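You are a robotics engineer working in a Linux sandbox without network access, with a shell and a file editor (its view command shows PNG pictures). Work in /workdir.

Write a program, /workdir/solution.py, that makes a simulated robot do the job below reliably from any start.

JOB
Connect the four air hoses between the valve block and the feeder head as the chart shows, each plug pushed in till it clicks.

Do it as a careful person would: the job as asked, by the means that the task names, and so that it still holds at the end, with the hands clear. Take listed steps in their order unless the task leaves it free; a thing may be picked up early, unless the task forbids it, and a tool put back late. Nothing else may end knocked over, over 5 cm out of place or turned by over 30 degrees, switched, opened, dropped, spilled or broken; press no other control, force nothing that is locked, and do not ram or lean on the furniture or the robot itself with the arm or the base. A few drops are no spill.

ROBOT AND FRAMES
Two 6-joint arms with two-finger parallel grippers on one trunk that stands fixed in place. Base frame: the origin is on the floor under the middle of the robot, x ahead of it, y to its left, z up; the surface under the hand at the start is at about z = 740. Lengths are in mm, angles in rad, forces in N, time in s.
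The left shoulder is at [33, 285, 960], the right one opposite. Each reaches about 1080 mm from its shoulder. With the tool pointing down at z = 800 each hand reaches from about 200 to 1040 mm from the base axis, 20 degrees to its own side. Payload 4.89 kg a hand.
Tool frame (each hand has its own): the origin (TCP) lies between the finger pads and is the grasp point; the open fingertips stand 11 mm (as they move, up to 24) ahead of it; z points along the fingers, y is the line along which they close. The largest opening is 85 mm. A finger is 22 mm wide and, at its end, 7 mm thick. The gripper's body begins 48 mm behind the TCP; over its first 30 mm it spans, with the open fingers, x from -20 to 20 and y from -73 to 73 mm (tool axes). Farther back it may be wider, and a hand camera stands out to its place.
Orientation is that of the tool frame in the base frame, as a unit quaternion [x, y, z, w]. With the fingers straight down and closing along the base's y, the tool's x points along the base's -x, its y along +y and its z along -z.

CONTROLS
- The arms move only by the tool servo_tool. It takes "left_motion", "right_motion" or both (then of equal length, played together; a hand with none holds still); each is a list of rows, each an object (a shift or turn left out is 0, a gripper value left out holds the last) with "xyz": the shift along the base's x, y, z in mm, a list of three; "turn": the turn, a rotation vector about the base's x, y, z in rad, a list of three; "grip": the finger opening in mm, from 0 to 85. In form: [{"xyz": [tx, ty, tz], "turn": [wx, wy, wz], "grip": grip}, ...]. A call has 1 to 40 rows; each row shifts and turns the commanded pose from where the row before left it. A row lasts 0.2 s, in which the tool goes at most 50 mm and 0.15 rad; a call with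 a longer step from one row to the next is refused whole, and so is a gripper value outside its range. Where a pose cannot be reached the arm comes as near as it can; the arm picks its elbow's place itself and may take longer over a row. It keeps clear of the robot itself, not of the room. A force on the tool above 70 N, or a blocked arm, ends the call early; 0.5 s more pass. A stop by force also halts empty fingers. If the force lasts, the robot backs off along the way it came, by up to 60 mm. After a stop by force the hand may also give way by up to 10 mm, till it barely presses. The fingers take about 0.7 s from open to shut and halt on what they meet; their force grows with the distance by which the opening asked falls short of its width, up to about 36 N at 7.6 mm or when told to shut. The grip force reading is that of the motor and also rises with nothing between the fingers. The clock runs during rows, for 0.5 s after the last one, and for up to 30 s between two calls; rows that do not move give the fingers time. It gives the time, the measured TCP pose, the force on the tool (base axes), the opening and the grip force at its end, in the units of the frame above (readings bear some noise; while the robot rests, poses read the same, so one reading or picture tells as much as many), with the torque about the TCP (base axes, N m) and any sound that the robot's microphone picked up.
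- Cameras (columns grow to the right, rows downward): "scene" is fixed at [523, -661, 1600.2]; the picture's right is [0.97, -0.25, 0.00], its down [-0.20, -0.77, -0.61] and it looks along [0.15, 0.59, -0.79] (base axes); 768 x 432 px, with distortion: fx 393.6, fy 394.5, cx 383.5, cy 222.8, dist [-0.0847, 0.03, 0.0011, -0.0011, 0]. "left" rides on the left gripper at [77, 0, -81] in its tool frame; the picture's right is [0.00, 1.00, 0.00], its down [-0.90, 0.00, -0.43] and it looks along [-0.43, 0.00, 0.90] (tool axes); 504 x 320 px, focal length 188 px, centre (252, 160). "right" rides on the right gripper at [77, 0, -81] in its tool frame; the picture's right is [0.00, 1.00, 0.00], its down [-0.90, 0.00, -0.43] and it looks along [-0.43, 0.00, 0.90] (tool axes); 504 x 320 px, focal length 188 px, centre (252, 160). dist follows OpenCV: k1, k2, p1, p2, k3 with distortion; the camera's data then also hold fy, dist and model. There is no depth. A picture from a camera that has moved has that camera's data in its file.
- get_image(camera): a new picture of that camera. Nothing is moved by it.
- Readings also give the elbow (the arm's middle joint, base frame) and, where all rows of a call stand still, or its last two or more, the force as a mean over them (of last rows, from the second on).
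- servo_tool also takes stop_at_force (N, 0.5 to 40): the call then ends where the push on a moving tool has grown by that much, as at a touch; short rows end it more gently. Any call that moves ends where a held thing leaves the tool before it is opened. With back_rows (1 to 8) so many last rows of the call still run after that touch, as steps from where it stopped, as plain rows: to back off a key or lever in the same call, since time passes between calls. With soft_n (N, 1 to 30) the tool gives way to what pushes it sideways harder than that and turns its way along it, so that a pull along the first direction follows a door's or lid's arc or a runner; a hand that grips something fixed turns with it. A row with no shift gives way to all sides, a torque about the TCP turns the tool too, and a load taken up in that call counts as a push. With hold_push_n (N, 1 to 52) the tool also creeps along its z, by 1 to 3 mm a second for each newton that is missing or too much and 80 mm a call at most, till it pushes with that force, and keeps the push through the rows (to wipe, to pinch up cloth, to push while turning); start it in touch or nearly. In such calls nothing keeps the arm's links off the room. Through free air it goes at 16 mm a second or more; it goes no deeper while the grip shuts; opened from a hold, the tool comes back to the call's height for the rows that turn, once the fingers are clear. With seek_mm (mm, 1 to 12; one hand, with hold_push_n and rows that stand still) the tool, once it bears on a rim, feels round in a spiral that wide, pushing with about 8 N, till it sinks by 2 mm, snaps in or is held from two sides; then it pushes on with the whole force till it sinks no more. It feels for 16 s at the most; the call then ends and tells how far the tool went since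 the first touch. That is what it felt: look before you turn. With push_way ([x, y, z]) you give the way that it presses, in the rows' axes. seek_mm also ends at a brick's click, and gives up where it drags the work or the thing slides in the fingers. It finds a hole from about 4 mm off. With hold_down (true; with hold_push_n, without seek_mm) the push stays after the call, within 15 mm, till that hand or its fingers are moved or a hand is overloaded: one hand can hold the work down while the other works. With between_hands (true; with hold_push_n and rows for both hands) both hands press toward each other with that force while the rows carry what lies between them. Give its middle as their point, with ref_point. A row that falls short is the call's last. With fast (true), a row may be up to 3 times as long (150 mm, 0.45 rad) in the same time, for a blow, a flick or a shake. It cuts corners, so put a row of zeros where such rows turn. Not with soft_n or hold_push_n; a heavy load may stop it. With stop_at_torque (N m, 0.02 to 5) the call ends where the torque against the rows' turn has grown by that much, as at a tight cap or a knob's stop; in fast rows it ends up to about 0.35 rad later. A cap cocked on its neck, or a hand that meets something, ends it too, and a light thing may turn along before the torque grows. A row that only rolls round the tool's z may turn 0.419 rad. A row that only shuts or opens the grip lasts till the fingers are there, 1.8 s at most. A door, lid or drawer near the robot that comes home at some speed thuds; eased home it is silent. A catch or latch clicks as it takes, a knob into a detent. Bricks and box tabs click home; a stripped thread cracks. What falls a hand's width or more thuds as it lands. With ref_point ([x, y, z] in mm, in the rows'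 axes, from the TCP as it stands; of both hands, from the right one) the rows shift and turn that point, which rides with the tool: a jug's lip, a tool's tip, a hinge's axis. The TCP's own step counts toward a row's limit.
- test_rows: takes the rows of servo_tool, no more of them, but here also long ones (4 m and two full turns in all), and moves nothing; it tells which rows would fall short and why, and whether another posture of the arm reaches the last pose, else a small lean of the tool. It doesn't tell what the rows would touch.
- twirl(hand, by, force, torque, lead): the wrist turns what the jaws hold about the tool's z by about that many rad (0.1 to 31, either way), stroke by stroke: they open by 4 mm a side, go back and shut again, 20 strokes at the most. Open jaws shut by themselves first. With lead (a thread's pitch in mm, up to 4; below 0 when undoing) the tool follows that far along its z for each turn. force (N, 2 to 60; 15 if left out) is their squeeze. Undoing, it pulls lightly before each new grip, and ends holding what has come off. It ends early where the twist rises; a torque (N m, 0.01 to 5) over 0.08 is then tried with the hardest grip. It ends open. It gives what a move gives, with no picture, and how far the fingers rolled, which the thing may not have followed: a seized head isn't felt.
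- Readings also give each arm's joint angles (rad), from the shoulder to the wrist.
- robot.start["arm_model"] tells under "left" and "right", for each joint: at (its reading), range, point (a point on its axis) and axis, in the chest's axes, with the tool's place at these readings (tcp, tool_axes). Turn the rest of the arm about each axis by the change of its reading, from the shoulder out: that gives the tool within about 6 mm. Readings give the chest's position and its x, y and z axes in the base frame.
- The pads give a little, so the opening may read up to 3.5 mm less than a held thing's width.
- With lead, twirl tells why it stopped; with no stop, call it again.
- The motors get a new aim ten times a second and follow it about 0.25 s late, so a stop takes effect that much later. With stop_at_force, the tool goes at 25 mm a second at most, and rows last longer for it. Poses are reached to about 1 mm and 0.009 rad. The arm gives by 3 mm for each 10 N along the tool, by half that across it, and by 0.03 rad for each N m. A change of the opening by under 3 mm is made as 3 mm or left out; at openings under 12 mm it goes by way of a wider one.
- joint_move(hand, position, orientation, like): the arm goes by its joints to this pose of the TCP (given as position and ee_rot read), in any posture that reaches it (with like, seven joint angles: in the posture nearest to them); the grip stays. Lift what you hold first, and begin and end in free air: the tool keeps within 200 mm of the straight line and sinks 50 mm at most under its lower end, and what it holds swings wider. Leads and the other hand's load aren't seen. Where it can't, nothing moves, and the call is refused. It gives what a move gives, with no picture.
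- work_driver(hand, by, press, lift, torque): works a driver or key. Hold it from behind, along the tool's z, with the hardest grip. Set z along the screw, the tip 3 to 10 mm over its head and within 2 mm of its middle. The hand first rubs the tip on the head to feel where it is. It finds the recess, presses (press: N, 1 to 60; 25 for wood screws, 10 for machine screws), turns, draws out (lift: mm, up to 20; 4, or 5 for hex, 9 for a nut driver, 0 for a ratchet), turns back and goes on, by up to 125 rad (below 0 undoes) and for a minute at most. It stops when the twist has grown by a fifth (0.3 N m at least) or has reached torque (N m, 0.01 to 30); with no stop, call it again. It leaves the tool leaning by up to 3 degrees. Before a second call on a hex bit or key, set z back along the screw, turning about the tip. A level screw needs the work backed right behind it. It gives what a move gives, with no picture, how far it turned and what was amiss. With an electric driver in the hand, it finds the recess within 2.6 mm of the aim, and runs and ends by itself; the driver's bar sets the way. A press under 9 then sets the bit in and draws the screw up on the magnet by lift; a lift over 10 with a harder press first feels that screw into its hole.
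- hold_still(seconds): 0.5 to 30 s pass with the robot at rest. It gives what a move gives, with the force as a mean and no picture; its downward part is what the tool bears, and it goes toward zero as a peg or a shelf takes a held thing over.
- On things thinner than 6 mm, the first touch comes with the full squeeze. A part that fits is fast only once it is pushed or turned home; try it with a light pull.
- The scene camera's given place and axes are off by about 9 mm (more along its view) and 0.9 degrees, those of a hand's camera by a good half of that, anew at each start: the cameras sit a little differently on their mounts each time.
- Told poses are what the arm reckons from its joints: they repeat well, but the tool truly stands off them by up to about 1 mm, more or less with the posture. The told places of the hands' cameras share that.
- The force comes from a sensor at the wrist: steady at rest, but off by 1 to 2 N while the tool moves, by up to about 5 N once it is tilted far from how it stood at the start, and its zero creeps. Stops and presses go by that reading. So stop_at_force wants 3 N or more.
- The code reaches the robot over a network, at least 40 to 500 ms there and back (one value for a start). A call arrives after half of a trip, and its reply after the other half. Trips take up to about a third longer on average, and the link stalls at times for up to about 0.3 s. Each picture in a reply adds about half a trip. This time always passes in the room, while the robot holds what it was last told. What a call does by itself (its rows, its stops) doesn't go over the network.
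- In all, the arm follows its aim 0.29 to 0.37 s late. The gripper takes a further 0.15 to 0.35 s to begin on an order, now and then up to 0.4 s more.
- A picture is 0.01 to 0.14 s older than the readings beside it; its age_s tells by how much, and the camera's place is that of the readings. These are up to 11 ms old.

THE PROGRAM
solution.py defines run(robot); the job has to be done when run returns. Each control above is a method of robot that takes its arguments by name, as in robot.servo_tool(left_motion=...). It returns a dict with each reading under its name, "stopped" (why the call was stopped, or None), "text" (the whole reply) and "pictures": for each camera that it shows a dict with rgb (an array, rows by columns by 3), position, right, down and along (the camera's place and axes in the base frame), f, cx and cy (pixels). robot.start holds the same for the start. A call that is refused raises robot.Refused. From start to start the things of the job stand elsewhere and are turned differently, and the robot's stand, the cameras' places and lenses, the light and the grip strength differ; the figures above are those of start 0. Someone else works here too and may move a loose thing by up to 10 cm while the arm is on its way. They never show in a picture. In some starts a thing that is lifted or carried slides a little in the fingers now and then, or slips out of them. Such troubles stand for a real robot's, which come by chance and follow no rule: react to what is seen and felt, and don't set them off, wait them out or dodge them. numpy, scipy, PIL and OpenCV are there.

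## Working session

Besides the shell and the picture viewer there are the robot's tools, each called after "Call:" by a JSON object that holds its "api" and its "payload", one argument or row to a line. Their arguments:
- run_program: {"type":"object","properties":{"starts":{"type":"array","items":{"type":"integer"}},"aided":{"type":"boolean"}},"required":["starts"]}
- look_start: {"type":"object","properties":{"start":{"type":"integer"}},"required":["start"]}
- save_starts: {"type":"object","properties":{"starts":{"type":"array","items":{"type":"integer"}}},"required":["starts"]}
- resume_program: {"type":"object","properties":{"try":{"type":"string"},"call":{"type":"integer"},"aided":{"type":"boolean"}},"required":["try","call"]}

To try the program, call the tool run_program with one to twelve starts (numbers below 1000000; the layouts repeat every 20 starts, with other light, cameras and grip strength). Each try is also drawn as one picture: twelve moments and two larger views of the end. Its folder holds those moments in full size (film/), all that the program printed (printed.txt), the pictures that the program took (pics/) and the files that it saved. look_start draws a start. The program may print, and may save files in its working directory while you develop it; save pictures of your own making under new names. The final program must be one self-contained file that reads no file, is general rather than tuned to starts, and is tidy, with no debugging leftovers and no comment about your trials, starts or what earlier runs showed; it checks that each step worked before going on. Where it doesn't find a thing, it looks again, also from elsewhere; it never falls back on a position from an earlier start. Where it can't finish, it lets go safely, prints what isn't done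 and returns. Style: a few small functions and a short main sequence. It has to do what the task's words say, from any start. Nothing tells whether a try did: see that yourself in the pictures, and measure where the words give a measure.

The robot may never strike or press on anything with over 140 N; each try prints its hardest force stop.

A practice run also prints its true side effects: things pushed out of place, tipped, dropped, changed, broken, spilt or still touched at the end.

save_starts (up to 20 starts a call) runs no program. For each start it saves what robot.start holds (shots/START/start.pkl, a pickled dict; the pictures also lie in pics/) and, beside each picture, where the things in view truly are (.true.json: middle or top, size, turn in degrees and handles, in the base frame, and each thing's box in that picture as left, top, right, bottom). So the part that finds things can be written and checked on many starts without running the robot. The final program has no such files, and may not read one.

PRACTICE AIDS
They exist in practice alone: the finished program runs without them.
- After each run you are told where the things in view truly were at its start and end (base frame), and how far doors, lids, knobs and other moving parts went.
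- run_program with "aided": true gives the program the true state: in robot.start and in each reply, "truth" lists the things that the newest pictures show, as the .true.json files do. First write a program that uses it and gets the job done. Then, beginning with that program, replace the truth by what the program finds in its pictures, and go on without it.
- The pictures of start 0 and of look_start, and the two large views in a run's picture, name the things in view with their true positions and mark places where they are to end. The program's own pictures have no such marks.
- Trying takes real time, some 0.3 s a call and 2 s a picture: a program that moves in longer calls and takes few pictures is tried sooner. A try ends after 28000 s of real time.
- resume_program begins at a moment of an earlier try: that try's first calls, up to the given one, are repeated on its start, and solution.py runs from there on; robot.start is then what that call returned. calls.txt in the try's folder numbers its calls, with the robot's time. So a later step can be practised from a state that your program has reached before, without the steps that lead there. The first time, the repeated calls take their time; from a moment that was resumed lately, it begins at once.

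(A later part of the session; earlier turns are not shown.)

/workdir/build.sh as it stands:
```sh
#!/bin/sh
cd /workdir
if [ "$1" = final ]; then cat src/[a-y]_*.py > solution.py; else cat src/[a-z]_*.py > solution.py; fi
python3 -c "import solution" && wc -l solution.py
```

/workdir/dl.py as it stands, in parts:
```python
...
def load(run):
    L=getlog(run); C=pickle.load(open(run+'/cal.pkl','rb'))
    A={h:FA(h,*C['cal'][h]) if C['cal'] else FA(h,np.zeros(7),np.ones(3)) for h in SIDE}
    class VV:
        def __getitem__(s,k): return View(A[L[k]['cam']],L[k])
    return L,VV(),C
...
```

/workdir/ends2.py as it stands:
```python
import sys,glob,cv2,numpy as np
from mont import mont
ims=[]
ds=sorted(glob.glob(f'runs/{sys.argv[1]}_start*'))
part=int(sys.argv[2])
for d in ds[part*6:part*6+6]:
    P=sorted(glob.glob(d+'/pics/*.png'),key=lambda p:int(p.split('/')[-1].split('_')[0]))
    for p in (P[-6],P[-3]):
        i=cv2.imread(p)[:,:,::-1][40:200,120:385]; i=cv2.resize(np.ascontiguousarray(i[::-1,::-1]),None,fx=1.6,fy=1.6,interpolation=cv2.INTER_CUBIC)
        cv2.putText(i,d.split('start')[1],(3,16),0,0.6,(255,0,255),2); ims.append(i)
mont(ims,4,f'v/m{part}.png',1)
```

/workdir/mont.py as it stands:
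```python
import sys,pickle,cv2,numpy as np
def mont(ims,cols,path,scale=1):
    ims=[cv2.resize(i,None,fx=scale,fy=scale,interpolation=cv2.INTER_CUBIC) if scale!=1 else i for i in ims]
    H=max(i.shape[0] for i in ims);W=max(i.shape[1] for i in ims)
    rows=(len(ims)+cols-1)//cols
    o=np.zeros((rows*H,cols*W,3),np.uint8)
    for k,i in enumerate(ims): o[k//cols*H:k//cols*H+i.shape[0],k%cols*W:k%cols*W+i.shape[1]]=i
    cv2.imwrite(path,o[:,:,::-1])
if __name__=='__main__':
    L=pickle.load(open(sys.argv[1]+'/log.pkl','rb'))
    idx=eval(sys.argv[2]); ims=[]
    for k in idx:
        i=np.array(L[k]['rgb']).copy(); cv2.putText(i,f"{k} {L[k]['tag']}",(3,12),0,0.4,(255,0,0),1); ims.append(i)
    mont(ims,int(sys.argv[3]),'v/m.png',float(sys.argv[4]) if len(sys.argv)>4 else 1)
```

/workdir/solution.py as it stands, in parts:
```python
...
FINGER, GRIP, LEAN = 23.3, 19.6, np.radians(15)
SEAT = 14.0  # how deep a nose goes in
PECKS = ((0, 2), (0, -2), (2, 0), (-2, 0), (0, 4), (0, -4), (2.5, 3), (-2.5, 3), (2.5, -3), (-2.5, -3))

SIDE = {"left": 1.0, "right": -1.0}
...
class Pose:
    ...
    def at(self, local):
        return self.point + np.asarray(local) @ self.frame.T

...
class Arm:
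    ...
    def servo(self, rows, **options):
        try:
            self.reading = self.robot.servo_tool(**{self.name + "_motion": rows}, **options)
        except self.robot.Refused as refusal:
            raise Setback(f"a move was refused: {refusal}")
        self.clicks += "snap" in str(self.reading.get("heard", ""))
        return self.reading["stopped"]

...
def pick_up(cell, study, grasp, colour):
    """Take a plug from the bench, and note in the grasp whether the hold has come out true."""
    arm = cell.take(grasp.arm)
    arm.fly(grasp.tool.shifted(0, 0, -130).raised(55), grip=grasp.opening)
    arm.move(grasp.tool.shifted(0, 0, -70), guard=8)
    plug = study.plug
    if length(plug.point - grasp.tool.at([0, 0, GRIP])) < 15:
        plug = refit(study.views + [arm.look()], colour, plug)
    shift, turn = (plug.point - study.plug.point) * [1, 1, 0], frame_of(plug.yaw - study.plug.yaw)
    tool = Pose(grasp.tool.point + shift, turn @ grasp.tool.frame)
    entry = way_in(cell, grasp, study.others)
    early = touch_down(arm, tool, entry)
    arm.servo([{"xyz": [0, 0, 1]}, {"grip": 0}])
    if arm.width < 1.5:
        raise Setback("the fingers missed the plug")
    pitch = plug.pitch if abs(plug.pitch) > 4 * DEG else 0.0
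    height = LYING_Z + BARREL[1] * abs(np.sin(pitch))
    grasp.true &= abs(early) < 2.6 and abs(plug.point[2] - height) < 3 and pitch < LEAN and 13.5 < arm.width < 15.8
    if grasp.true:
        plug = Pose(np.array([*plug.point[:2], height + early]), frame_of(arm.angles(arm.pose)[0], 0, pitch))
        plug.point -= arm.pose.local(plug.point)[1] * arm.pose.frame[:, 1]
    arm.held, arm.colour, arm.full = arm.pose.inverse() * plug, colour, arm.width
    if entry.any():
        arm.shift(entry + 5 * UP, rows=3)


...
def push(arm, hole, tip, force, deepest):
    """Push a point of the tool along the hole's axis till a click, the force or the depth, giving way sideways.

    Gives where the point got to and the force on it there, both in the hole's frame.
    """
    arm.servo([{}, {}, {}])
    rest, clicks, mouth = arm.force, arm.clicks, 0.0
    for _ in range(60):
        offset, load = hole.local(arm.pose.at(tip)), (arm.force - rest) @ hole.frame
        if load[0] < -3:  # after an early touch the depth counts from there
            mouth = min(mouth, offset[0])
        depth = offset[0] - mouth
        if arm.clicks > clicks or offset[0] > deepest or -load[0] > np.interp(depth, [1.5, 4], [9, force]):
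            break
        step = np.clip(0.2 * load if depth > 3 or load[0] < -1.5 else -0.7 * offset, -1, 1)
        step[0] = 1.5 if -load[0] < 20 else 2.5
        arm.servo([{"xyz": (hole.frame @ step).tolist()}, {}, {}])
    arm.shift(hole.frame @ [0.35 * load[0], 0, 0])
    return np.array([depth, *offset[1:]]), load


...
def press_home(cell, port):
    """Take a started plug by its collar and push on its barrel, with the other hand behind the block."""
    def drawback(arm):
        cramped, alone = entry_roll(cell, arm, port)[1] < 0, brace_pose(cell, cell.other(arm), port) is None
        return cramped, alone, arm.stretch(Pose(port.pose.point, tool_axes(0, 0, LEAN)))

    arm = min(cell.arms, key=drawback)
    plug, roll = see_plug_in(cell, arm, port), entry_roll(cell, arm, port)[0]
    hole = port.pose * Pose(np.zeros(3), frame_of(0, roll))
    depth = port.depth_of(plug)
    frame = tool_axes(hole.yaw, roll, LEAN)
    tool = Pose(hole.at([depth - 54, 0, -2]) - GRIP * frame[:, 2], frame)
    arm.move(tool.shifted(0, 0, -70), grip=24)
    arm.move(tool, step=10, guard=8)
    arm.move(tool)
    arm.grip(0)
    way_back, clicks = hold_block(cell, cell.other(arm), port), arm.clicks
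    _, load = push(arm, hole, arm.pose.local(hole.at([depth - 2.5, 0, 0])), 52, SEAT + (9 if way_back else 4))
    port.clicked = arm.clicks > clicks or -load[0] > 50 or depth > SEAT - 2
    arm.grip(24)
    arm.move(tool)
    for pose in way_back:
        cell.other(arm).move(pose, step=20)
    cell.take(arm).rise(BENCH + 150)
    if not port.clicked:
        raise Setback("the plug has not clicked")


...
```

```bash
cd /workdir && head -22 runs/034*/printed.txt; python3 - <<'E'
import cv2,glob,numpy as np
from mont import mont
mont([cv2.imread(f'runs/034_start603/pics/{n}_right.png')[100:300,150:350,::-1] for n in (511,555)],2,'v/m.png',2.6)
E
```

```text
r 2 [666.9, -139.0, 939.5] [-0.2, 0.0, 0.3] 85.3  
r 7 [669.9, -217.7, 940.3] [0.6, -0.2, 0.5] 85.3  
r 2 [670.2, -217.4, 896.9] [0.4, 0.0, 1.0] 85.3  
r 8 [669.7, -151.4, 901.5] [-0.4, -0.1, 0.6] 85.3  
r 5 [674.2, -173.2, 871.9] [0.4, 0.2, 0.4] 23.7  
r 7 [691.5, -172.2, 805.0] [-0.1, -0.1, 0.5] 23.7  
r 1 [692.3, -172.6, 804.5] [-0.5, -0.2, 0.6] 23.7  
r 1 [691.4, -172.1, 804.6] [-0.2, -0.6, 0.8] 9.9  
l 18 [690.1, -171.9, 808.8] [-4.8, 0.3, 9.9] 0.0  
l 3 [690.2, -172.1, 808.7] [-4.5, -0.9, 10.1] 0.0  
l 7 [690.2, -172.1, 808.7] [-4.4, -1.1, 9.6] 0.0  
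l 9 [690.1, -172.1, 809.1] [0.2, -0.1, 1.7] 0.0  stopped in row 6 (left hand): 
r 3 [690.1, -172.1, 809.1] [-0.6, 0.2, 1.6] 0.0  
r 3 [691.5, -172.1, 809.4] [-1.5, 0.5, 2.7] 0.0  
r 3 [693.1, -171.6, 809.5] [-2.8, -0.2, 3.9] 0.0  
r 3 [694.2, -171.7, 810.0] [-3.9, 0.2, 4.5] 0.0  
r 3 [694.4, -171.7, 810.0] [-5.9, 0.2, 2.7] 0.0  
r 3 [694.6, -171.6, 810.1] [-9.5, -1.6, 3.5] 0.0  
r 3 [694.7, -171.6, 810.2] [-13.6, -3.0, 4.6] 0.0  
r 3 [694.9, -171.6, 810.3] [-19.2, -1.2, 2.9] 0.0  
r 3 [695.1, -171.6, 810.4] [-23.7, -2.6, 3.8] 0.0  
r 3 [695.2, -171.6, 810.4] [-30.0, -2.2, 5.3] 0.0  
```

View /workdir/v/m.png

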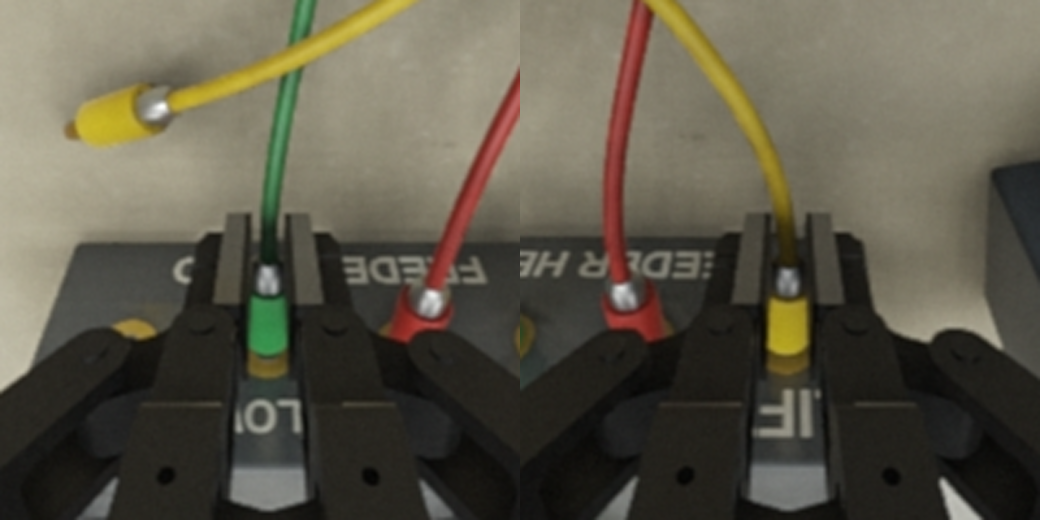

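```bash
cd /workdir && python3 - <<'E'
import glob
def sub(a,b):
    n=0
    for f in glob.glob('src/[a-y]_*.py'):
        s=open(f).read()
        if a in s: n+=s.count(a); open(f,'w').write(s.replace(a,b))
    assert n==1,(a,n)
sub("SEAT = 14.0  # how deep a nose goes in\n","SEAT = 14.0  # how deep a nose goes in\nEMPTY = 0.7  # fingers that shut further than this hold nothing\n")
sub("if arm.width < 1.5:","if arm.width < EMPTY:")
sub("hole.at([depth - 54, 0, -2])","hole.at([depth - 54, 0, -4.5])")
sub("rest, clicks, mouth = arm.force, arm.clicks, 0.0","rest, clicks, mouth, stopped = arm.force, arm.clicks, 0.0, None")
sub("""        if arm.clicks > clicks or offset[0] > deepest or -load[0] > np.interp(depth, [1.5, 4], [9, force]):
            break
""","""        done = arm.clicks > clicks or offset[0] > deepest or -load[0] > np.interp(depth, [1.5, 4], [9, force])
        if done or stopped or arm.width < EMPTY:
            break
""")
sub("""        arm.servo([{"xyz": (hole.frame @ step).tolist()}, {}, {}])""","""        stopped = arm.servo([{"xyz": (hole.frame @ step).tolist()}, {}, {}])""")
E
./build.sh final && diff final_029.py solution.py; cp solution.py final_035.py; cat final_035.py tail603.txt > solution.py
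```

```text
1254 solution.py
31a32
> EMPTY = 0.7  # fingers that shut further than this hold nothing
905c906
<     if arm.width < 1.5:
---
>     if arm.width < EMPTY:
1009c1010
<     rest, clicks, mouth = arm.force, arm.clicks, 0.0
---
>     rest, clicks, mouth, stopped = arm.force, arm.clicks, 0.0, None
1015c1016,1017
<         if arm.clicks > clicks or offset[0] > deepest or -load[0] > np.interp(depth, [1.5, 4], [9, force]):
---
>         done = arm.clicks > clicks or offset[0] > deepest or -load[0] > np.interp(depth, [1.5, 4], [9, force])
>         if done or stopped or arm.width < EMPTY:
1019c1021
<         arm.servo([{"xyz": (hole.frame @ step).tolist()}, {}, {}])
---
>         stopped = arm.servo([{"xyz": (hole.frame @ step).tolist()}, {}, {}])
1100c1102
<     tool = Pose(hole.at([depth - 54, 0, -2]) - GRIP * frame[:, 2], frame)
---
>     tool = Pose(hole.at([depth - 54, 0, -4.5]) - GRIP * frame[:, 2], frame)
```

Call:
{"api": "resume_program", "payload": {
  "try": "029_start603",
  "call": 449
}}

```text
start 603: the program ran to its end; ended at 881 s after 66 calls; force stops 0; side effects: none; picture: runs/035_start603/film.png
truly, at the start (base frame, mm): red hose middle [581.0, 170.0, 746.0]; red plug middle [585.0, 28.0, 747.0], turned 156.0 degrees; red plug middle [493.0, 69.0, 747.0], turned 156.0 degrees; yellow hose middle [600.0, -339.0, 745.0]; yellow plug middle [692.0, -223.0, 748.0], turned -56.0 degrees; yellow plug middle [731.0, -330.0, 747.0], turned -60.0 degrees; blue hose middle [653.0, 263.0, 743.0]; blue plug middle [734.0, 375.0, 747.0], turned -57.0 degrees; blue plug middle [788.0, 291.0, 747.0], turned -57.0 degrees; green hose middle [574.0, -312.0, 745.0]; green plug middle [506.0, -191.0, 747.0], turned 8.0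 degrees; green plug middle [606.0, -179.0, 747.0], turned 8.0 degrees; valve block middle [703.0, 97.0, 801.0], turned -72.0 degrees; feeder head middle [782.0, -142.0, 805.0], turned -86.0 degrees
truly, at the end (base frame, mm): red hose middle [579.0, -19.0, 764.0]; red plug middle [634.0, 147.0, 788.0], turned -71.0 degrees; red plug middle [731.0, -122.0, 788.0], turned -87.0 degrees; yellow hose middle [605.0, -130.0, 763.0]; yellow plug middle [682.0, -222.0, 751.0], turned -148.0 degrees; yellow plug middle [727.0, -77.0, 788.0], turned -86.0 degrees; blue hose middle [653.0, 263.0, 743.0]; blue plug middle [734.0, 375.0, 747.0], turned -57.0 degrees; green hose middle [586.0, -100.0, 764.0]; green plug middle [675.0, 16.0, 788.0], turned -72.0 degrees; green plug middle [733.0, -168.0, 787.0], turned -86.0 degrees; feeder head middle [783.0, -142.0, 805.0], turned -86.0 degrees; valve block middle [703.0, 97.0, 801.0], turned -72.0 degrees; hose chart middle [985.0, -121.0, 873.0], turned -85.0 degrees
ed in row 6 (left hand): 
r 3 [692.3, -172.4, 802.1] [0.1, 0.4, 0.5] 10.4  
r 3 [692.3, -172.3, 802.1] [-3.3, -1.1, 1.9] 10.4  
r 3 [692.4, -172.4, 802.0] [-6.2, -0.4, 2.0] 10.4  
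r 3 [692.6, -172.4, 801.8] [-12.4, -0.6, 3.2] 10.4  
r 3 [692.7, -172.3, 801.8] [-16.2, -1.5, 2.1] 10.4  
r 3 [692.8, -172.3, 801.8] [-18.7, -1.1, 2.6] 10.4  
r 3 [693.1, -172.4, 802.0] [-22.1, -2.0, 1.3] 10.4  
r 3 [697.2, -171.8, 802.5] [-19.5, -1.1, 0.8] 10.4  
r 3 [697.5, -171.8, 802.5] [-26.2, -1.5, 2.8] 10.4  
r 3 [701.9, -171.7, 803.3] [-21.5, -1.3, 2.6] 10.4 snap 
r 1 [701.6, -171.8, 803.1] [1.8, 2.5, -3.2] 10.4  
r 1 [701.7, -171.8, 803.3] [0.5, -0.4, 0.0] 23.9  
r 1 [691.1, -173.5, 802.5] [0.5, -0.1, 0.1] 23.9  
l 1 [691.2, -173.5, 802.7] [0.7, 0.1, 0.2] 23.9  
l 4 [691.1, -173.5, 802.7] [0.5, -0.2, 0.4] 23.9  
l 6 [691.2, -173.5, 802.6] [0.8, 0.3, 0.3] 23.9  
l 18 [691.6, -172.7, 802.9] [0.4, 0.0, 0.1] 23.9  
r 4 [672.9, -174.3, 870.4] [0.4, -0.4, 0.6] 23.9  
r 1 [673.0, -174.4, 889.8] [-0.1, 0.1, 0.7] 23.9  
r 2 [672.7, -174.3, 940.4] [0.3, -0.1, 0.0] 23.9  
r 5 [653.1, -114.1, 939.7] [0.8, -0.5, 0.4] 84.8  
r 2 [652.6, -113.4, 895.2] [-0.1, -0.6, 0.4] 84.8  
r 7 [658.7, -39.0, 896.3] [0.2, -0.3, 0.6] 84.8  
r 5 [670.6, -81.5, 870.2] [0.3, -0.3, 0.7] 23.7  
r 8 [689.6, -80.0, 802.1] [0.5, 0.1, 0.6] 23.7  
r 1 [688.6, -79.8, 802.1] [0.7, -0.6, 0.4] 23.7  
r 1 [688.6, -79.9, 802.1] [0.7, -0.3, 0.8] 9.6  
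l 17 [688.6, -80.0, 802.1] [0.9, -0.3, 0.8] 9.6  
l 3 [688.6, -80.0, 802.1] [0.5, -0.4, 1.2] 9.6  
l 8 [688.6, -80.0, 802.1] [0.5, -0.5, 0.8] 9.6  
l 9 [688.6, -80.0, 802.1] [0.6, -0.5, 1.2] 9.6  stopped in row 6 (left hand): 
r 3 [688.6, -80.0, 802.1] [0.6, -0.7, 0.7] 9.6  
r 3 [688.6, -79.9, 802.2] [-3.7, -1.5, 1.9] 9.6  
r 3 [688.7, -80.0, 802.2] [-5.9, -1.2, 2.3] 9.6  
r 3 [688.8, -80.0, 802.1] [-11.9, -1.6, 3.0] 9.6  
r 3 [688.9, -79.9, 802.2] [-16.0, -2.8, 2.3] 9.6  
r 3 [689.0, -79.8, 802.2] [-19.8, -4.3, 3.4] 9.6  
r 3 [690.2, -79.8, 802.3] [-22.1, -1.7, 1.4] 9.9  
r 3 [695.7, -79.2, 803.1] [-15.6, -1.8, 0.2] 10.4 snap 
r 1 [695.5, -79.5, 803.1] [2.2, 2.1, -1.7] 10.4  
r 1 [695.2, -80.6, 804.0] [0.1, -0.4, 0.5] 23.9  
r 1 [688.9, -79.4, 801.5] [0.6, -0.1, 0.3] 23.9  
l 1 [688.7, -79.4, 801.5] [0.7, -0.5, 1.0] 23.9  
l 4 [688.7, -79.4, 801.5] [0.4, -0.5, 0.9] 23.9  
l 6 [688.7, -79.4, 801.5] [0.5, -0.6, 0.7] 23.9  
l 17 [688.7, -79.3, 801.5] [0.0, -0.1, 0.7] 23.9  
r 4 [670.0, -81.4, 869.7] [0.6, -0.4, 0.1] 23.9  
r 1 [669.6, -81.2, 890.0] [0.4, 0.1, 0.2] 23.9
```

```bash
cd /workdir && cp final_035.py solution.py && md5sum solution.py; head -26 runs/035*/printed.txt
```

```text
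e76c9ab15d18d3a9f38875dfad5ecf69  solution.py
r 2 [667.0, -139.1, 939.6] [0.2, -0.2, 0.0] 85.3  
r 7 [669.6, -217.0, 940.3] [0.6, -0.3, 0.4] 85.3  
r 2 [669.7, -216.8, 896.9] [0.1, -0.1, 0.8] 85.3  
r 8 [671.0, -152.0, 900.9] [-0.4, -0.2, 0.7] 85.3  
r 5 [673.4, -174.2, 870.1] [0.0, -0.1, 0.0] 23.7  
r 8 [692.1, -171.3, 802.7] [-0.1, -0.2, 0.3] 23.7  
r 1 [692.5, -172.9, 801.7] [0.2, -0.2, 1.1] 23.7  
r 1 [692.3, -172.5, 802.0] [0.3, -0.2, 0.6] 10.4  
l 18 [692.3, -172.5, 802.2] [0.2, 0.0, 0.7] 10.4  
l 3 [692.3, -172.4, 802.1] [-0.1, 0.2, 0.9] 10.4  
l 7 [692.3, -172.4, 802.1] [-0.3, 0.2, 1.3] 10.4  
l 9 [692.3, -172.4, 802.1] [0.0, 0.1, 0.9] 10.4  stopped in row 6 (left hand): 
r 3 [692.3, -172.4, 802.1] [0.1, 0.4, 0.5] 10.4  
r 3 [692.3, -172.3, 802.1] [-3.3, -1.1, 1.9] 10.4  
r 3 [692.4, -172.4, 802.0] [-6.2, -0.4, 2.0] 10.4  
r 3 [692.6, -172.4, 801.8] [-12.4, -0.6, 3.2] 10.4  
r 3 [692.7, -172.3, 801.8] [-16.2, -1.5, 2.1] 10.4  
r 3 [692.8, -172.3, 801.8] [-18.7, -1.1, 2.6] 10.4  
r 3 [693.1, -172.4, 802.0] [-22.1, -2.0, 1.3] 10.4  
r 3 [697.2, -171.8, 802.5] [-19.5, -1.1, 0.8] 10.4  
r 3 [697.5, -171.8, 802.5] [-26.2, -1.5, 2.8] 10.4  
r 3 [701.9, -171.7, 803.3] [-21.5, -1.3, 2.6] 10.4 snap 
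r 1 [701.6, -171.8, 803.1] [1.8, 2.5, -3.2] 10.4  
r 1 [701.7, -171.8, 803.3] [0.5, -0.4, 0.0] 23.9  
r 1 [691.1, -173.5, 802.5] [0.5, -0.1, 0.1] 23.9  
l 1 [691.2, -173.5, 802.7] [0.7, 0.1, 0.2] 23.9  
```

Call:
{"api": "run_program", "payload": {
  "starts": [703,706,707,714,701,704,710,717,711,719,709,716]
}}

```text
start 703: the program ran to its end; ended at 1221 s after 655 calls; force stops 0; side effects: none; picture: runs/036_start703/film.png
truly, at the start (base frame, mm): red hose middle [581.0, 170.0, 746.0]; red plug middle [585.0, 29.0, 747.0], turned 156.0 degrees; red plug middle [493.0, 69.0, 747.0], turned 156.0 degrees; yellow hose middle [600.0, -339.0, 745.0]; yellow plug middle [692.0, -223.0, 748.0], turned -56.0 degrees; yellow plug middle [732.0, -329.0, 747.0], turned -60.0 degrees; blue hose middle [653.0, 264.0, 743.0]; blue plug middle [734.0, 375.0, 747.0], turned -57.0 degrees; blue plug middle [788.0, 291.0, 747.0], turned -57.0 degrees; green hose middle [574.0, -312.0, 745.0]; green plug middle [506.0, -191.0, 747.0], turned 8.0 degrees; green plug middle [606.0, -179.0, 747.0], turned 8.0 degrees; valve block middle [703.0, 98.0, 801.0], turned -72.0 degrees
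truly, at the end (base frame, mm): red hose middle [580.0, -19.0, 764.0]; red plug middle [634.0, 148.0, 788.0], turned -71.0 degrees; red plug middle [732.0, -121.0, 788.0], turned -88.0 degrees; yellow hose middle [593.0, -16.0, 770.0]; yellow plug middle [728.0, -75.0, 788.0], turned -88.0 degrees; yellow plug middle [648.0, 104.0, 788.0], turned -71.0 degrees; blue hose middle [602.0, -99.0, 783.0]; blue plug middle [736.0, -214.0, 788.0], turned -86.0 degrees; blue plug middle [662.0, 60.0, 788.0], turned -71.0 degrees; green hose middle [586.0, -104.0, 764.0]; green plug middle [675.0, 16.0, 788.0], turned -72.0 degrees; green plug middle [733.0, -168.0, 788.0], turned -87.0 degrees
All four hoses are connected.

start 706: the program ran to its end; ended at 1124 s after 584 calls; force stops 0; side effects: none; picture: runs/036_start706/film.png
truly, at the start (base frame, mm): red hose middle [685.0, 304.0, 744.0]; red plug middle [692.0, 164.0, 747.0], turned 163.0 degrees; red plug middle [602.0, 198.0, 748.0], turned 163.0 degrees; yellow hose middle [795.0, -289.0, 743.0]; yellow plug middle [908.0, -210.0, 747.0], turned -76.0 degrees; yellow plug middle [931.0, -307.0, 747.0], turned -76.0 degrees; blue hose middle [642.0, 336.0, 744.0]; blue plug middle [739.0, 435.0, 747.0], turned -65.0 degrees; blue plug middle [780.0, 344.0, 748.0], turned -66.0 degrees; green hose middle [592.0, -175.0, 743.0]; green plug middle [594.0, -37.0, 747.0], turned -22.0 degrees; green plug middle [687.0, -75.0, 747.0], turned -22.0 degrees; feeder head middle [843.0, -40.0, 805.0], turned -122.0 degrees
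truly, at the end (base frame, mm): red hose middle [680.0, 132.0, 763.0]; red plug middle [770.0, 253.0, 788.0], turned -78.0 degrees; red plug middle [812.0, 6.0, 788.0], turned -122.0 degrees; yellow hose middle [706.0, 124.0, 773.0]; yellow plug middle [837.0, 45.0, 788.0], turned -122.0 degrees; yellow plug middle [778.0, 207.0, 787.0], turned -78.0 degrees; blue hose middle [689.0, 65.0, 770.0]; blue plug middle [789.0, 162.0, 788.0], turned -77.0 degrees; blue plug middle [764.0, -71.0, 788.0], turned -124.0 degrees; green hose middle [672.0, 43.0, 762.0]; green plug middle [798.0, 117.0, 788.0], turned -78.0 degrees; green plug middle [787.0, -32.0, 788.0], turned -122.0 degrees
blue hose: stopped in row 3 (left hand): the held thing left the tool; the commanded pose is now the measured one
All four hoses are connected.

start 707: the program ran to its end; ended at 800 s after 448 calls; force stops 0; side effects: none; picture: runs/036_start707/film.png
truly, at the start (base frame, mm): red hose middle [594.0, 232.0, 743.0]; red plug middle [561.0, 98.0, 747.0], turned 145.0 degrees; red plug middle [479.0, 156.0, 747.0], turned 145.0 degrees; yellow hose middle [511.0, -304.0, 746.0]; yellow plug middle [643.0, -279.0, 747.0], turned -105.0 degrees; yellow plug middle [626.0, -394.0, 747.0], turned -109.0 degrees; blue hose middle [569.0, 374.0, 743.0]; blue plug middle [700.0, 417.0, 747.0], turned -93.0 degrees; blue plug middle [694.0, 317.0, 747.0], turned -93.0 degrees; green hose middle [469.0, -258.0, 743.0]; green plug middle [446.0, -125.0, 747.0], turned -11.0 degrees; green plug middle [553.0, -142.0, 747.0], turned -18.0 degrees; feeder head middle [688.0, -88.0, 805.0], turned -118.0 degrees; valve block middle [701.0, 155.0, 801.0], turned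 -98.0 degrees
truly, at the end (base frame, mm): red hose middle [548.0, 113.0, 762.0]; red plug middle [660.0, 230.0, 788.0], turned -97.0 degrees; red plug middle [653.0, -43.0, 788.0], turned -118.0 degrees; yellow hose middle [564.0, 92.0, 780.0]; yellow plug middle [675.0, -3.0, 788.0], turned -118.0 degrees; yellow plug middle [654.0, 185.0, 787.0], turned -97.0 degrees; blue hose middle [536.0, 28.0, 782.0]; blue plug middle [610.0, -124.0, 788.0], turned -119.0 degrees; blue plug middle [648.0, 139.0, 788.0], turned -97.0 degrees; green hose middle [517.0, 30.0, 763.0]; green plug middle [641.0, 94.0, 788.0], turned -98.0 degrees; green plug middle [631.0, -84.0, 788.0], turned -118.0 degrees
All four hoses are connected.

start 714: the program ran to its end; ended at 1010 s after 563 calls; force stops 0; side effects: none; picture: runs/036_start714/film.png
truly, at the start (base frame, mm): red hose middle [556.0, 186.0, 746.0]; red plug middle [634.0, 67.0, 747.0], turned -163.0 degrees; red plug middle [543.0, 56.0, 747.0], turned -164.0 degrees; yellow hose middle [720.0, -403.0, 743.0]; yellow plug middle [801.0, -291.0, 747.0], turned -57.0 degrees; yellow plug middle [855.0, -375.0, 747.0], turned -57.0 degrees; blue hose middle [560.0, 324.0, 745.0]; blue plug middle [685.0, 396.0, 747.0], turned -82.0 degrees; blue plug middle [687.0, 299.0, 748.0], turned -75.0 degrees; green hose middle [511.0, -228.0, 743.0]; green plug middle [530.0, -92.0, 747.0], turned -29.0 degrees; green plug middle [617.0, -141.0, 747.0], turned -29.0 degrees; feeder head middle [746.0, -151.0, 805.0], turned -101.0 degrees; valve block middle [719.0, 97.0, 801.0], turned -88.0 degrees
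truly, at the end (base frame, mm): red hose middle [579.0, 5.0, 764.0]; red plug middle [666.0, 164.0, 788.0], turned -87.0 degrees; red plug middle [701.0, -118.0, 788.0], turned -101.0 degrees; yellow hose middle [590.0, 12.0, 776.0]; yellow plug middle [709.0, -73.0, 788.0], turned -102.0 degrees; yellow plug middle [667.0, 119.0, 788.0], turned -89.0 degrees; blue hose middle [588.0, -50.0, 770.0]; blue plug middle [682.0, -208.0, 788.0], turned 77.0 degrees; blue plug middle [669.0, 72.0, 788.0], turned -87.0 degrees; green hose middle [560.0, -69.0, 762.0]; green plug middle [670.0, 26.0, 788.0], turned -88.0 degrees; green plug middle [691.0, -163.0, 788.0], turned -101.0 degrees
green hose: stopped in row 4 (right hand): the held thing left the tool; the commanded pose is now the measured one
blue hose: stopped in row 1 (left hand): the force on the tool changed by as much as was asked; the commanded pose now lies on the row's line, as far along as the tool got
stopped in row 1 (left hand): the force on the tool changed by as much as was asked; the commanded pose now lies on the row's line, as far along as the tool got
All four hoses are connected.

start 701: the program ran to its end; ended at 1070 s after 514 calls; force stops 0; side effects: none; picture: runs/036_start701/film.png
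truly, at the start (base frame, mm): red hose middle [525.0, 312.0, 743.0]; red plug middle [534.0, 174.0, 747.0], turned 163.0 degrees; red plug middle [439.0, 204.0, 747.0], turned 163.0 degrees; yellow hose middle [658.0, -195.0, 743.0]; yellow plug middle [795.0, -211.0, 747.0], turned -118.0 degrees; yellow plug middle [748.0, -299.0, 747.0], turned -118.0 degrees; blue hose middle [627.0, 469.0, 743.0]; blue plug middle [732.0, 558.0, 747.0], turned -71.0 degrees; blue plug middle [764.0, 463.0, 747.0], turned -71.0 degrees; green hose middle [503.0, -151.0, 743.0]; green plug middle [462.0, -20.0, 747.0], turned -4.0 degrees; green plug middle [561.0, -26.0, 747.0], turned -4.0 degrees; feeder head middle [703.0, 13.0, 805.0], turned -117.0 degrees; valve block middle [683.0, 250.0, 801.0], turned -75.0 degrees
truly, at the end (base frame, mm): red hose middle [529.0, 173.0, 763.0]; red plug middle [616.0, 303.0, 788.0], turned -75.0 degrees; red plug middle [668.0, 56.0, 788.0], turned -116.0 degrees; yellow hose middle [554.0, 167.0, 775.0]; yellow plug middle [687.0, 98.0, 788.0], turned -116.0 degrees; yellow plug middle [628.0, 259.0, 788.0], turned -74.0 degrees; blue hose middle [546.0, 101.0, 769.0]; blue plug middle [627.0, -26.0, 788.0], turned -117.0 degrees; blue plug middle [640.0, 214.0, 788.0], turned -74.0 degrees; green hose middle [527.0, 103.0, 762.0]; green plug middle [651.0, 170.0, 788.0], turned -75.0 degrees; green plug middle [646.0, 15.0, 788.0], turned -116.0 degrees
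All four hoses are connected.

start 704: the program ran to its end; ended at 1236 s after 654 calls; force stops 0; side effects: none; picture: runs/036_start704/film.png
truly, at the start (base frame, mm): red hose middle [432.0, 213.0, 743.0]; red plug middle [514.0, 102.0, 747.0], turned -165.0 degrees; red plug middle [418.0, 75.0, 747.0], turned -165.0 degrees; yellow hose middle [669.0, -282.0, 745.0]; yellow plug middle [806.0, -300.0, 747.0], turned -118.0 degrees; yellow plug middle [758.0, -387.0, 747.0], turned -120.0 degrees; blue hose middle [408.0, 403.0, 743.0]; blue plug middle [546.0, 411.0, 747.0], turned -108.0 degrees; blue plug middle [516.0, 316.0, 747.0], turned -108.0 degrees; green hose middle [569.0, -217.0, 745.0]; green plug middle [508.0, -93.0, 747.0], turned 5.0 degrees; green plug middle [607.0, -84.0, 747.0], turned 4.0 degrees; feeder head middle [734.0, -97.0, 805.0], turned -91.0 degrees; valve block middle [697.0, 133.0, 801.0], turned -93.0 degrees
truly, at the end (base frame, mm): red hose middle [564.0, 60.0, 762.0]; red plug middle [652.0, 203.0, 788.0], turned -91.0 degrees; red plug middle [688.0, -73.0, 787.0], turned -91.0 degrees; yellow hose middle [566.0, 31.0, 777.0]; yellow plug middle [689.0, -27.0, 788.0], turned -90.0 degrees; yellow plug middle [651.0, 157.0, 788.0], turned -91.0 degrees; blue hose middle [562.0, -26.0, 776.0]; blue plug middle [687.0, -165.0, 788.0], turned -92.0 degrees; blue plug middle [649.0, 111.0, 788.0], turned -92.0 degrees; green hose middle [560.0, -4.0, 765.0]; green plug middle [647.0, 66.0, 788.0], turned -93.0 degrees; green plug middle [688.0, -119.0, 788.0], turned -92.0 degrees
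All four hoses are connected.

start 710: the program ran to its end; ended at 1185 s after 586 calls; force stops 0; side effects: none; picture: runs/036_start710/film.png
truly, at the start (base frame, mm): red hose middle [566.0, 234.0, 743.0]; red plug middle [585.0, 98.0, 747.0], turned 167.0 degrees; red plug middle [488.0, 121.0, 747.0], turned 167.0 degrees; yellow hose middle [612.0, -225.0, 745.0]; yellow plug middle [745.0, -236.0, 747.0], turned -117.0 degrees; yellow plug middle [716.0, -315.0, 748.0], turned -111.0 degrees; blue hose middle [653.0, 381.0, 743.0]; blue plug middle [784.0, 424.0, 747.0], turned -93.0 degrees; blue plug middle [778.0, 324.0, 747.0], turned -93.0 degrees; green hose middle [612.0, -247.0, 744.0]; green plug middle [512.0, -156.0, 748.0], turned 27.0 degrees; green plug middle [590.0, -112.0, 748.0], turned 28.0 degrees; valve block middle [662.0, 93.0, 801.0], turned -90.0 degrees; feeder head middle [774.0, -82.0, 805.0], turned -85.0 degrees
truly, at the end (base frame, mm): red hose middle [561.0, 36.0, 763.0]; red plug middle [612.0, 183.0, 788.0], turned -87.0 degrees; red plug middle [721.0, -64.0, 788.0], turned -85.0 degrees; yellow hose middle [572.0, 20.0, 787.0]; yellow plug middle [717.0, -18.0, 788.0], turned -84.0 degrees; yellow plug middle [615.0, 139.0, 788.0], turned -91.0 degrees; blue hose middle [577.0, -53.0, 778.0]; blue plug middle [731.0, -155.0, 788.0], turned -85.0 degrees; blue plug middle [614.0, 92.0, 788.0], turned -90.0 degrees; green hose middle [556.0, -62.0, 763.0]; green plug middle [613.0, 47.0, 788.0], turned -91.0 degrees; green plug middle [726.0, -110.0, 788.0], turned -84.0 degrees
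All four hoses are connected.

start 717: the program ran to its end; ended at 1467 s after 718 calls; force stops 0; side effects: none; picture: runs/036_start717/film.png
truly, at the start (base frame, mm): red hose middle [560.0, 157.0, 743.0]; red plug middle [583.0, 21.0, 747.0], turned 168.0 degrees; red plug middle [485.0, 41.0, 747.0], turned 168.0 degrees; yellow hose middle [561.0, -275.0, 743.0]; yellow plug middle [693.0, -236.0, 747.0], turned -95.0 degrees; yellow plug middle [685.0, -336.0, 747.0], turned -95.0 degrees; blue hose middle [539.0, 353.0, 743.0]; blue plug middle [662.0, 415.0, 747.0], turned -84.0 degrees; blue plug middle [672.0, 315.0, 747.0], turned -84.0 degrees; green hose middle [522.0, -6.0, 743.0]; green plug middle [480.0, 117.0, 747.0], turned 5.0 degrees; green plug middle [580.0, 126.0, 747.0], turned 5.0 degrees; feeder head middle [701.0, -45.0, 805.0], turned -93.0 degrees; valve block middle [677.0, 179.0, 801.0], turned -72.0 degrees
truly, at the end (base frame, mm): red hose middle [519.0, 89.0, 762.0]; red plug middle [610.0, 231.0, 788.0], turned -72.0 degrees; red plug middle [653.0, -19.0, 788.0], turned -94.0 degrees; yellow hose middle [534.0, 90.0, 772.0]; yellow plug middle [656.0, 27.0, 788.0], turned -94.0 degrees; yellow plug middle [623.0, 187.0, 787.0], turned -73.0 degrees; blue hose middle [546.0, 10.0, 785.0]; blue plug middle [648.0, -110.0, 788.0], turned -95.0 degrees; blue plug middle [637.0, 143.0, 788.0], turned -72.0 degrees; green hose middle [528.0, 30.0, 764.0]; green plug middle [649.0, 99.0, 788.0], turned -73.0 degrees; green plug middle [649.0, -65.0, 788.0], turned -93.0 degrees
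red hose: stopped in row 4 (right hand): the held thing left the tool; the commanded pose is now the measured one
All four hoses are connected.

start 711: the program ran to its end; ended at 902 s after 531 calls; force stops 0; side effects: none; picture: runs/036_start711/film.png
truly, at the start (base frame, mm): red hose middle [588.0, 260.0, 745.0]; red plug middle [640.0, 132.0, 747.0], turned 179.0 degrees; red plug middle [540.0, 130.0, 748.0], turned 177.0 degrees; yellow hose middle [725.0, -200.0, 786.0]; yellow plug middle [842.0, -199.0, 747.0], turned -113.0 degrees; yellow plug middle [801.0, -292.0, 748.0], turned -117.0 degrees; blue hose middle [574.0, 266.0, 745.0]; blue plug middle [657.0, 377.0, 748.0], turned -56.0 degrees; blue plug middle [711.0, 286.0, 748.0], turned -61.0 degrees; green hose middle [560.0, -268.0, 743.0]; green plug middle [507.0, -140.0, 747.0], turned 1.0 degrees; green plug middle [607.0, -138.0, 747.0], turned 1.0 degrees; feeder head middle [715.0, -76.0, 805.0], turned -94.0 degrees; valve block middle [734.0, 150.0, 801.0], turned -94.0 degrees
truly, at the end (base frame, mm): red hose middle [568.0, 94.0, 763.0]; red plug middle [688.0, 223.0, 788.0], turned -93.0 degrees; red plug middle [665.0, -50.0, 788.0], turned -95.0 degrees; yellow hose middle [586.0, 107.0, 794.0]; yellow plug middle [669.0, -4.0, 788.0], turned -94.0 degrees; yellow plug middle [685.0, 177.0, 788.0], turned -95.0 degrees; blue hose middle [595.0, -3.0, 778.0]; blue plug middle [660.0, -142.0, 788.0], turned 84.0 degrees; blue plug middle [682.0, 131.0, 788.0], turned 87.0 degrees; green hose middle [550.0, 4.0, 762.0]; green plug middle [678.0, 85.0, 788.0], turned -94.0 degrees; green plug middle [663.0, -96.0, 788.0], turned -94.0 degrees
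All four hoses are connected.

start 719: the program ran to its end; ended at 1028 s after 523 calls; force stops 0; side effects: none; picture: runs/036_start719/film.png
truly, at the start (base frame, mm): red hose middle [607.0, 250.0, 743.0]; red plug middle [631.0, 114.0, 747.0], turned 169.0 degrees; red plug middle [532.0, 134.0, 747.0], turned 169.0 degrees; yellow hose middle [523.0, -162.0, 745.0]; yellow plug middle [657.0, -202.0, 747.0], turned -128.0 degrees; yellow plug middle [592.0, -280.0, 748.0], turned -128.0 degrees; blue hose middle [684.0, 349.0, 745.0]; blue plug middle [816.0, 388.0, 747.0], turned -93.0 degrees; blue plug middle [808.0, 298.0, 747.0], turned -93.0 degrees; green hose middle [504.0, -149.0, 746.0]; green plug middle [545.0, -25.0, 748.0], turned -39.0 degrees; green plug middle [604.0, -59.0, 748.0], turned -27.0 degrees; feeder head middle [770.0, -98.0, 805.0], turned -100.0 degrees; valve block middle [773.0, 135.0, 801.0], turned -91.0 degrees
truly, at the end (base frame, mm): red hose middle [613.0, 73.0, 762.0]; red plug middle [725.0, 203.0, 788.0], turned -89.0 degrees; red plug middle [723.0, -67.0, 787.0], turned -101.0 degrees; yellow hose middle [620.0, 30.0, 770.0]; yellow plug middle [731.0, -22.0, 788.0], turned -99.0 degrees; yellow plug middle [725.0, 157.0, 788.0], turned -89.0 degrees; blue hose middle [610.0, -8.0, 783.0]; blue plug middle [707.0, -158.0, 788.0], turned -100.0 degrees; blue plug middle [725.0, 111.0, 788.0], turned -90.0 degrees; green hose middle [602.0, 3.0, 763.0]; green plug middle [725.0, 65.0, 788.0], turned -90.0 degrees; green plug middle [716.0, -112.0, 788.0], turned -101.0 degrees
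All four hoses are connected.

start 709: the program ran to its end; ended at 932 s after 542 calls; force stops 0; side effects: none; picture: runs/036_start709/film.png
truly, at the start (base frame, mm): red hose middle [378.0, 240.0, 743.0]; red plug middle [479.0, 146.0, 747.0], turned -154.0 degrees; red plug middle [389.0, 103.0, 747.0], turned -154.0 degrees; yellow hose middle [539.0, -272.0, 743.0]; yellow plug middle [677.0, -273.0, 747.0], turned -111.0 degrees; yellow plug middle [640.0, -366.0, 747.0], turned -111.0 degrees; blue hose middle [617.0, 496.0, 743.0]; blue plug middle [755.0, 491.0, 747.0], turned -113.0 degrees; blue plug middle [715.0, 399.0, 747.0], turned -113.0 degrees; green hose middle [527.0, -36.0, 743.0]; green plug middle [463.0, 68.0, 747.0], turned 24.0 degrees; green plug middle [554.0, 109.0, 747.0], turned 24.0 degrees; valve block middle [651.0, 205.0, 801.0], turned -82.0 degrees; feeder head middle [635.0, -39.0, 805.0], turned -118.0 degrees; tub middle [920.0, 565.0, 804.0], turned -70.0 degrees; hose chart middle [868.0, -24.0, 873.0], turned -82.0 degrees
truly, at the end (base frame, mm): red hose middle [484.0, 143.0, 763.0]; red plug middle [591.0, 267.0, 788.0], turned -82.0 degrees; red plug middle [602.0, 5.0, 788.0], turned -118.0 degrees; yellow hose middle [507.0, 134.0, 776.0]; yellow plug middle [624.0, 45.0, 788.0], turned -118.0 degrees; yellow plug middle [597.0, 221.0, 788.0], turned -82.0 degrees; blue hose middle [496.0, 69.0, 771.0]; blue plug middle [558.0, -76.0, 788.0], turned -120.0 degrees; blue plug middle [604.0, 175.0, 788.0], turned -81.0 degrees; green hose middle [483.0, 92.0, 765.0]; green plug middle [610.0, 130.0, 788.0], turned -82.0 degrees; green plug middle [580.0, -36.0, 788.0], turned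 -118.0 degrees
All four hoses are connected.

start 716: the program ran to its end; ended at 929 s after 482 calls; force stops 0; side effects: none; picture: runs/036_start716/film.png
truly, at the start (base frame, mm): red hose middle [596.0, 55.0, 743.0]; red plug middle [663.0, -73.0, 747.0], turned 176.0 degrees; red plug middle [563.0, -66.0, 747.0], turned 176.0 degrees; yellow hose middle [490.0, -390.0, 743.0]; yellow plug middle [614.0, -329.0, 747.0], turned -85.0 degrees; yellow plug middle [623.0, -429.0, 747.0], turned -85.0 degrees; blue hose middle [566.0, 385.0, 743.0]; blue plug middle [703.0, 401.0, 747.0], turned -105.0 degrees; blue plug middle [678.0, 304.0, 747.0], turned -105.0 degrees; green hose middle [618.0, -292.0, 745.0]; green plug middle [532.0, -205.0, 747.0], turned 35.0 degrees; green plug middle [614.0, -147.0, 747.0], turned 35.0 degrees; valve block middle [691.0, 83.0, 801.0], turned -88.0 degrees; feeder head middle [754.0, -145.0, 805.0], turned -100.0 degrees
truly, at the end (base frame, mm): red hose middle [567.0, -5.0, 764.0]; red plug middle [637.0, 150.0, 788.0], turned -87.0 degrees; red plug middle [707.0, -113.0, 788.0], turned -101.0 degrees; yellow hose middle [579.0, -4.0, 778.0]; yellow plug middle [715.0, -68.0, 788.0], turned -100.0 degrees; yellow plug middle [639.0, 104.0, 788.0], turned -88.0 degrees; blue hose middle [571.0, -78.0, 783.0]; blue plug middle [692.0, -204.0, 788.0], turned -101.0 degrees; blue plug middle [641.0, 58.0, 788.0], turned -87.0 degrees; green hose middle [552.0, -59.0, 764.0]; green plug middle [642.0, 12.0, 788.0], turned -87.0 degrees; green plug middle [698.0, -159.0, 788.0], turned -100.0 degrees
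green hose: stopped in row 3 (right hand): the held thing left the tool; the commanded pose is now the measured one
All four hoses are connected.
```

```bash
cd /workdir; md5sum solution.py final_035.py runs/036_start703/solution.py; python3 ends2.py 036 0; python3 ends2.py 036 1; grep -n "open(\|pickle\|imwrite\|truth\|base64" solution.py; python3 -m pyflakes solution.py 2>&1 | head -5
```

```text
e76c9ab15d18d3a9f38875dfad5ecf69  solution.py
e76c9ab15d18d3a9f38875dfad5ecf69  final_035.py
e76c9ab15d18d3a9f38875dfad5ecf69  runs/036_start703/solution.py
python3.13: No module named pyflakes
```

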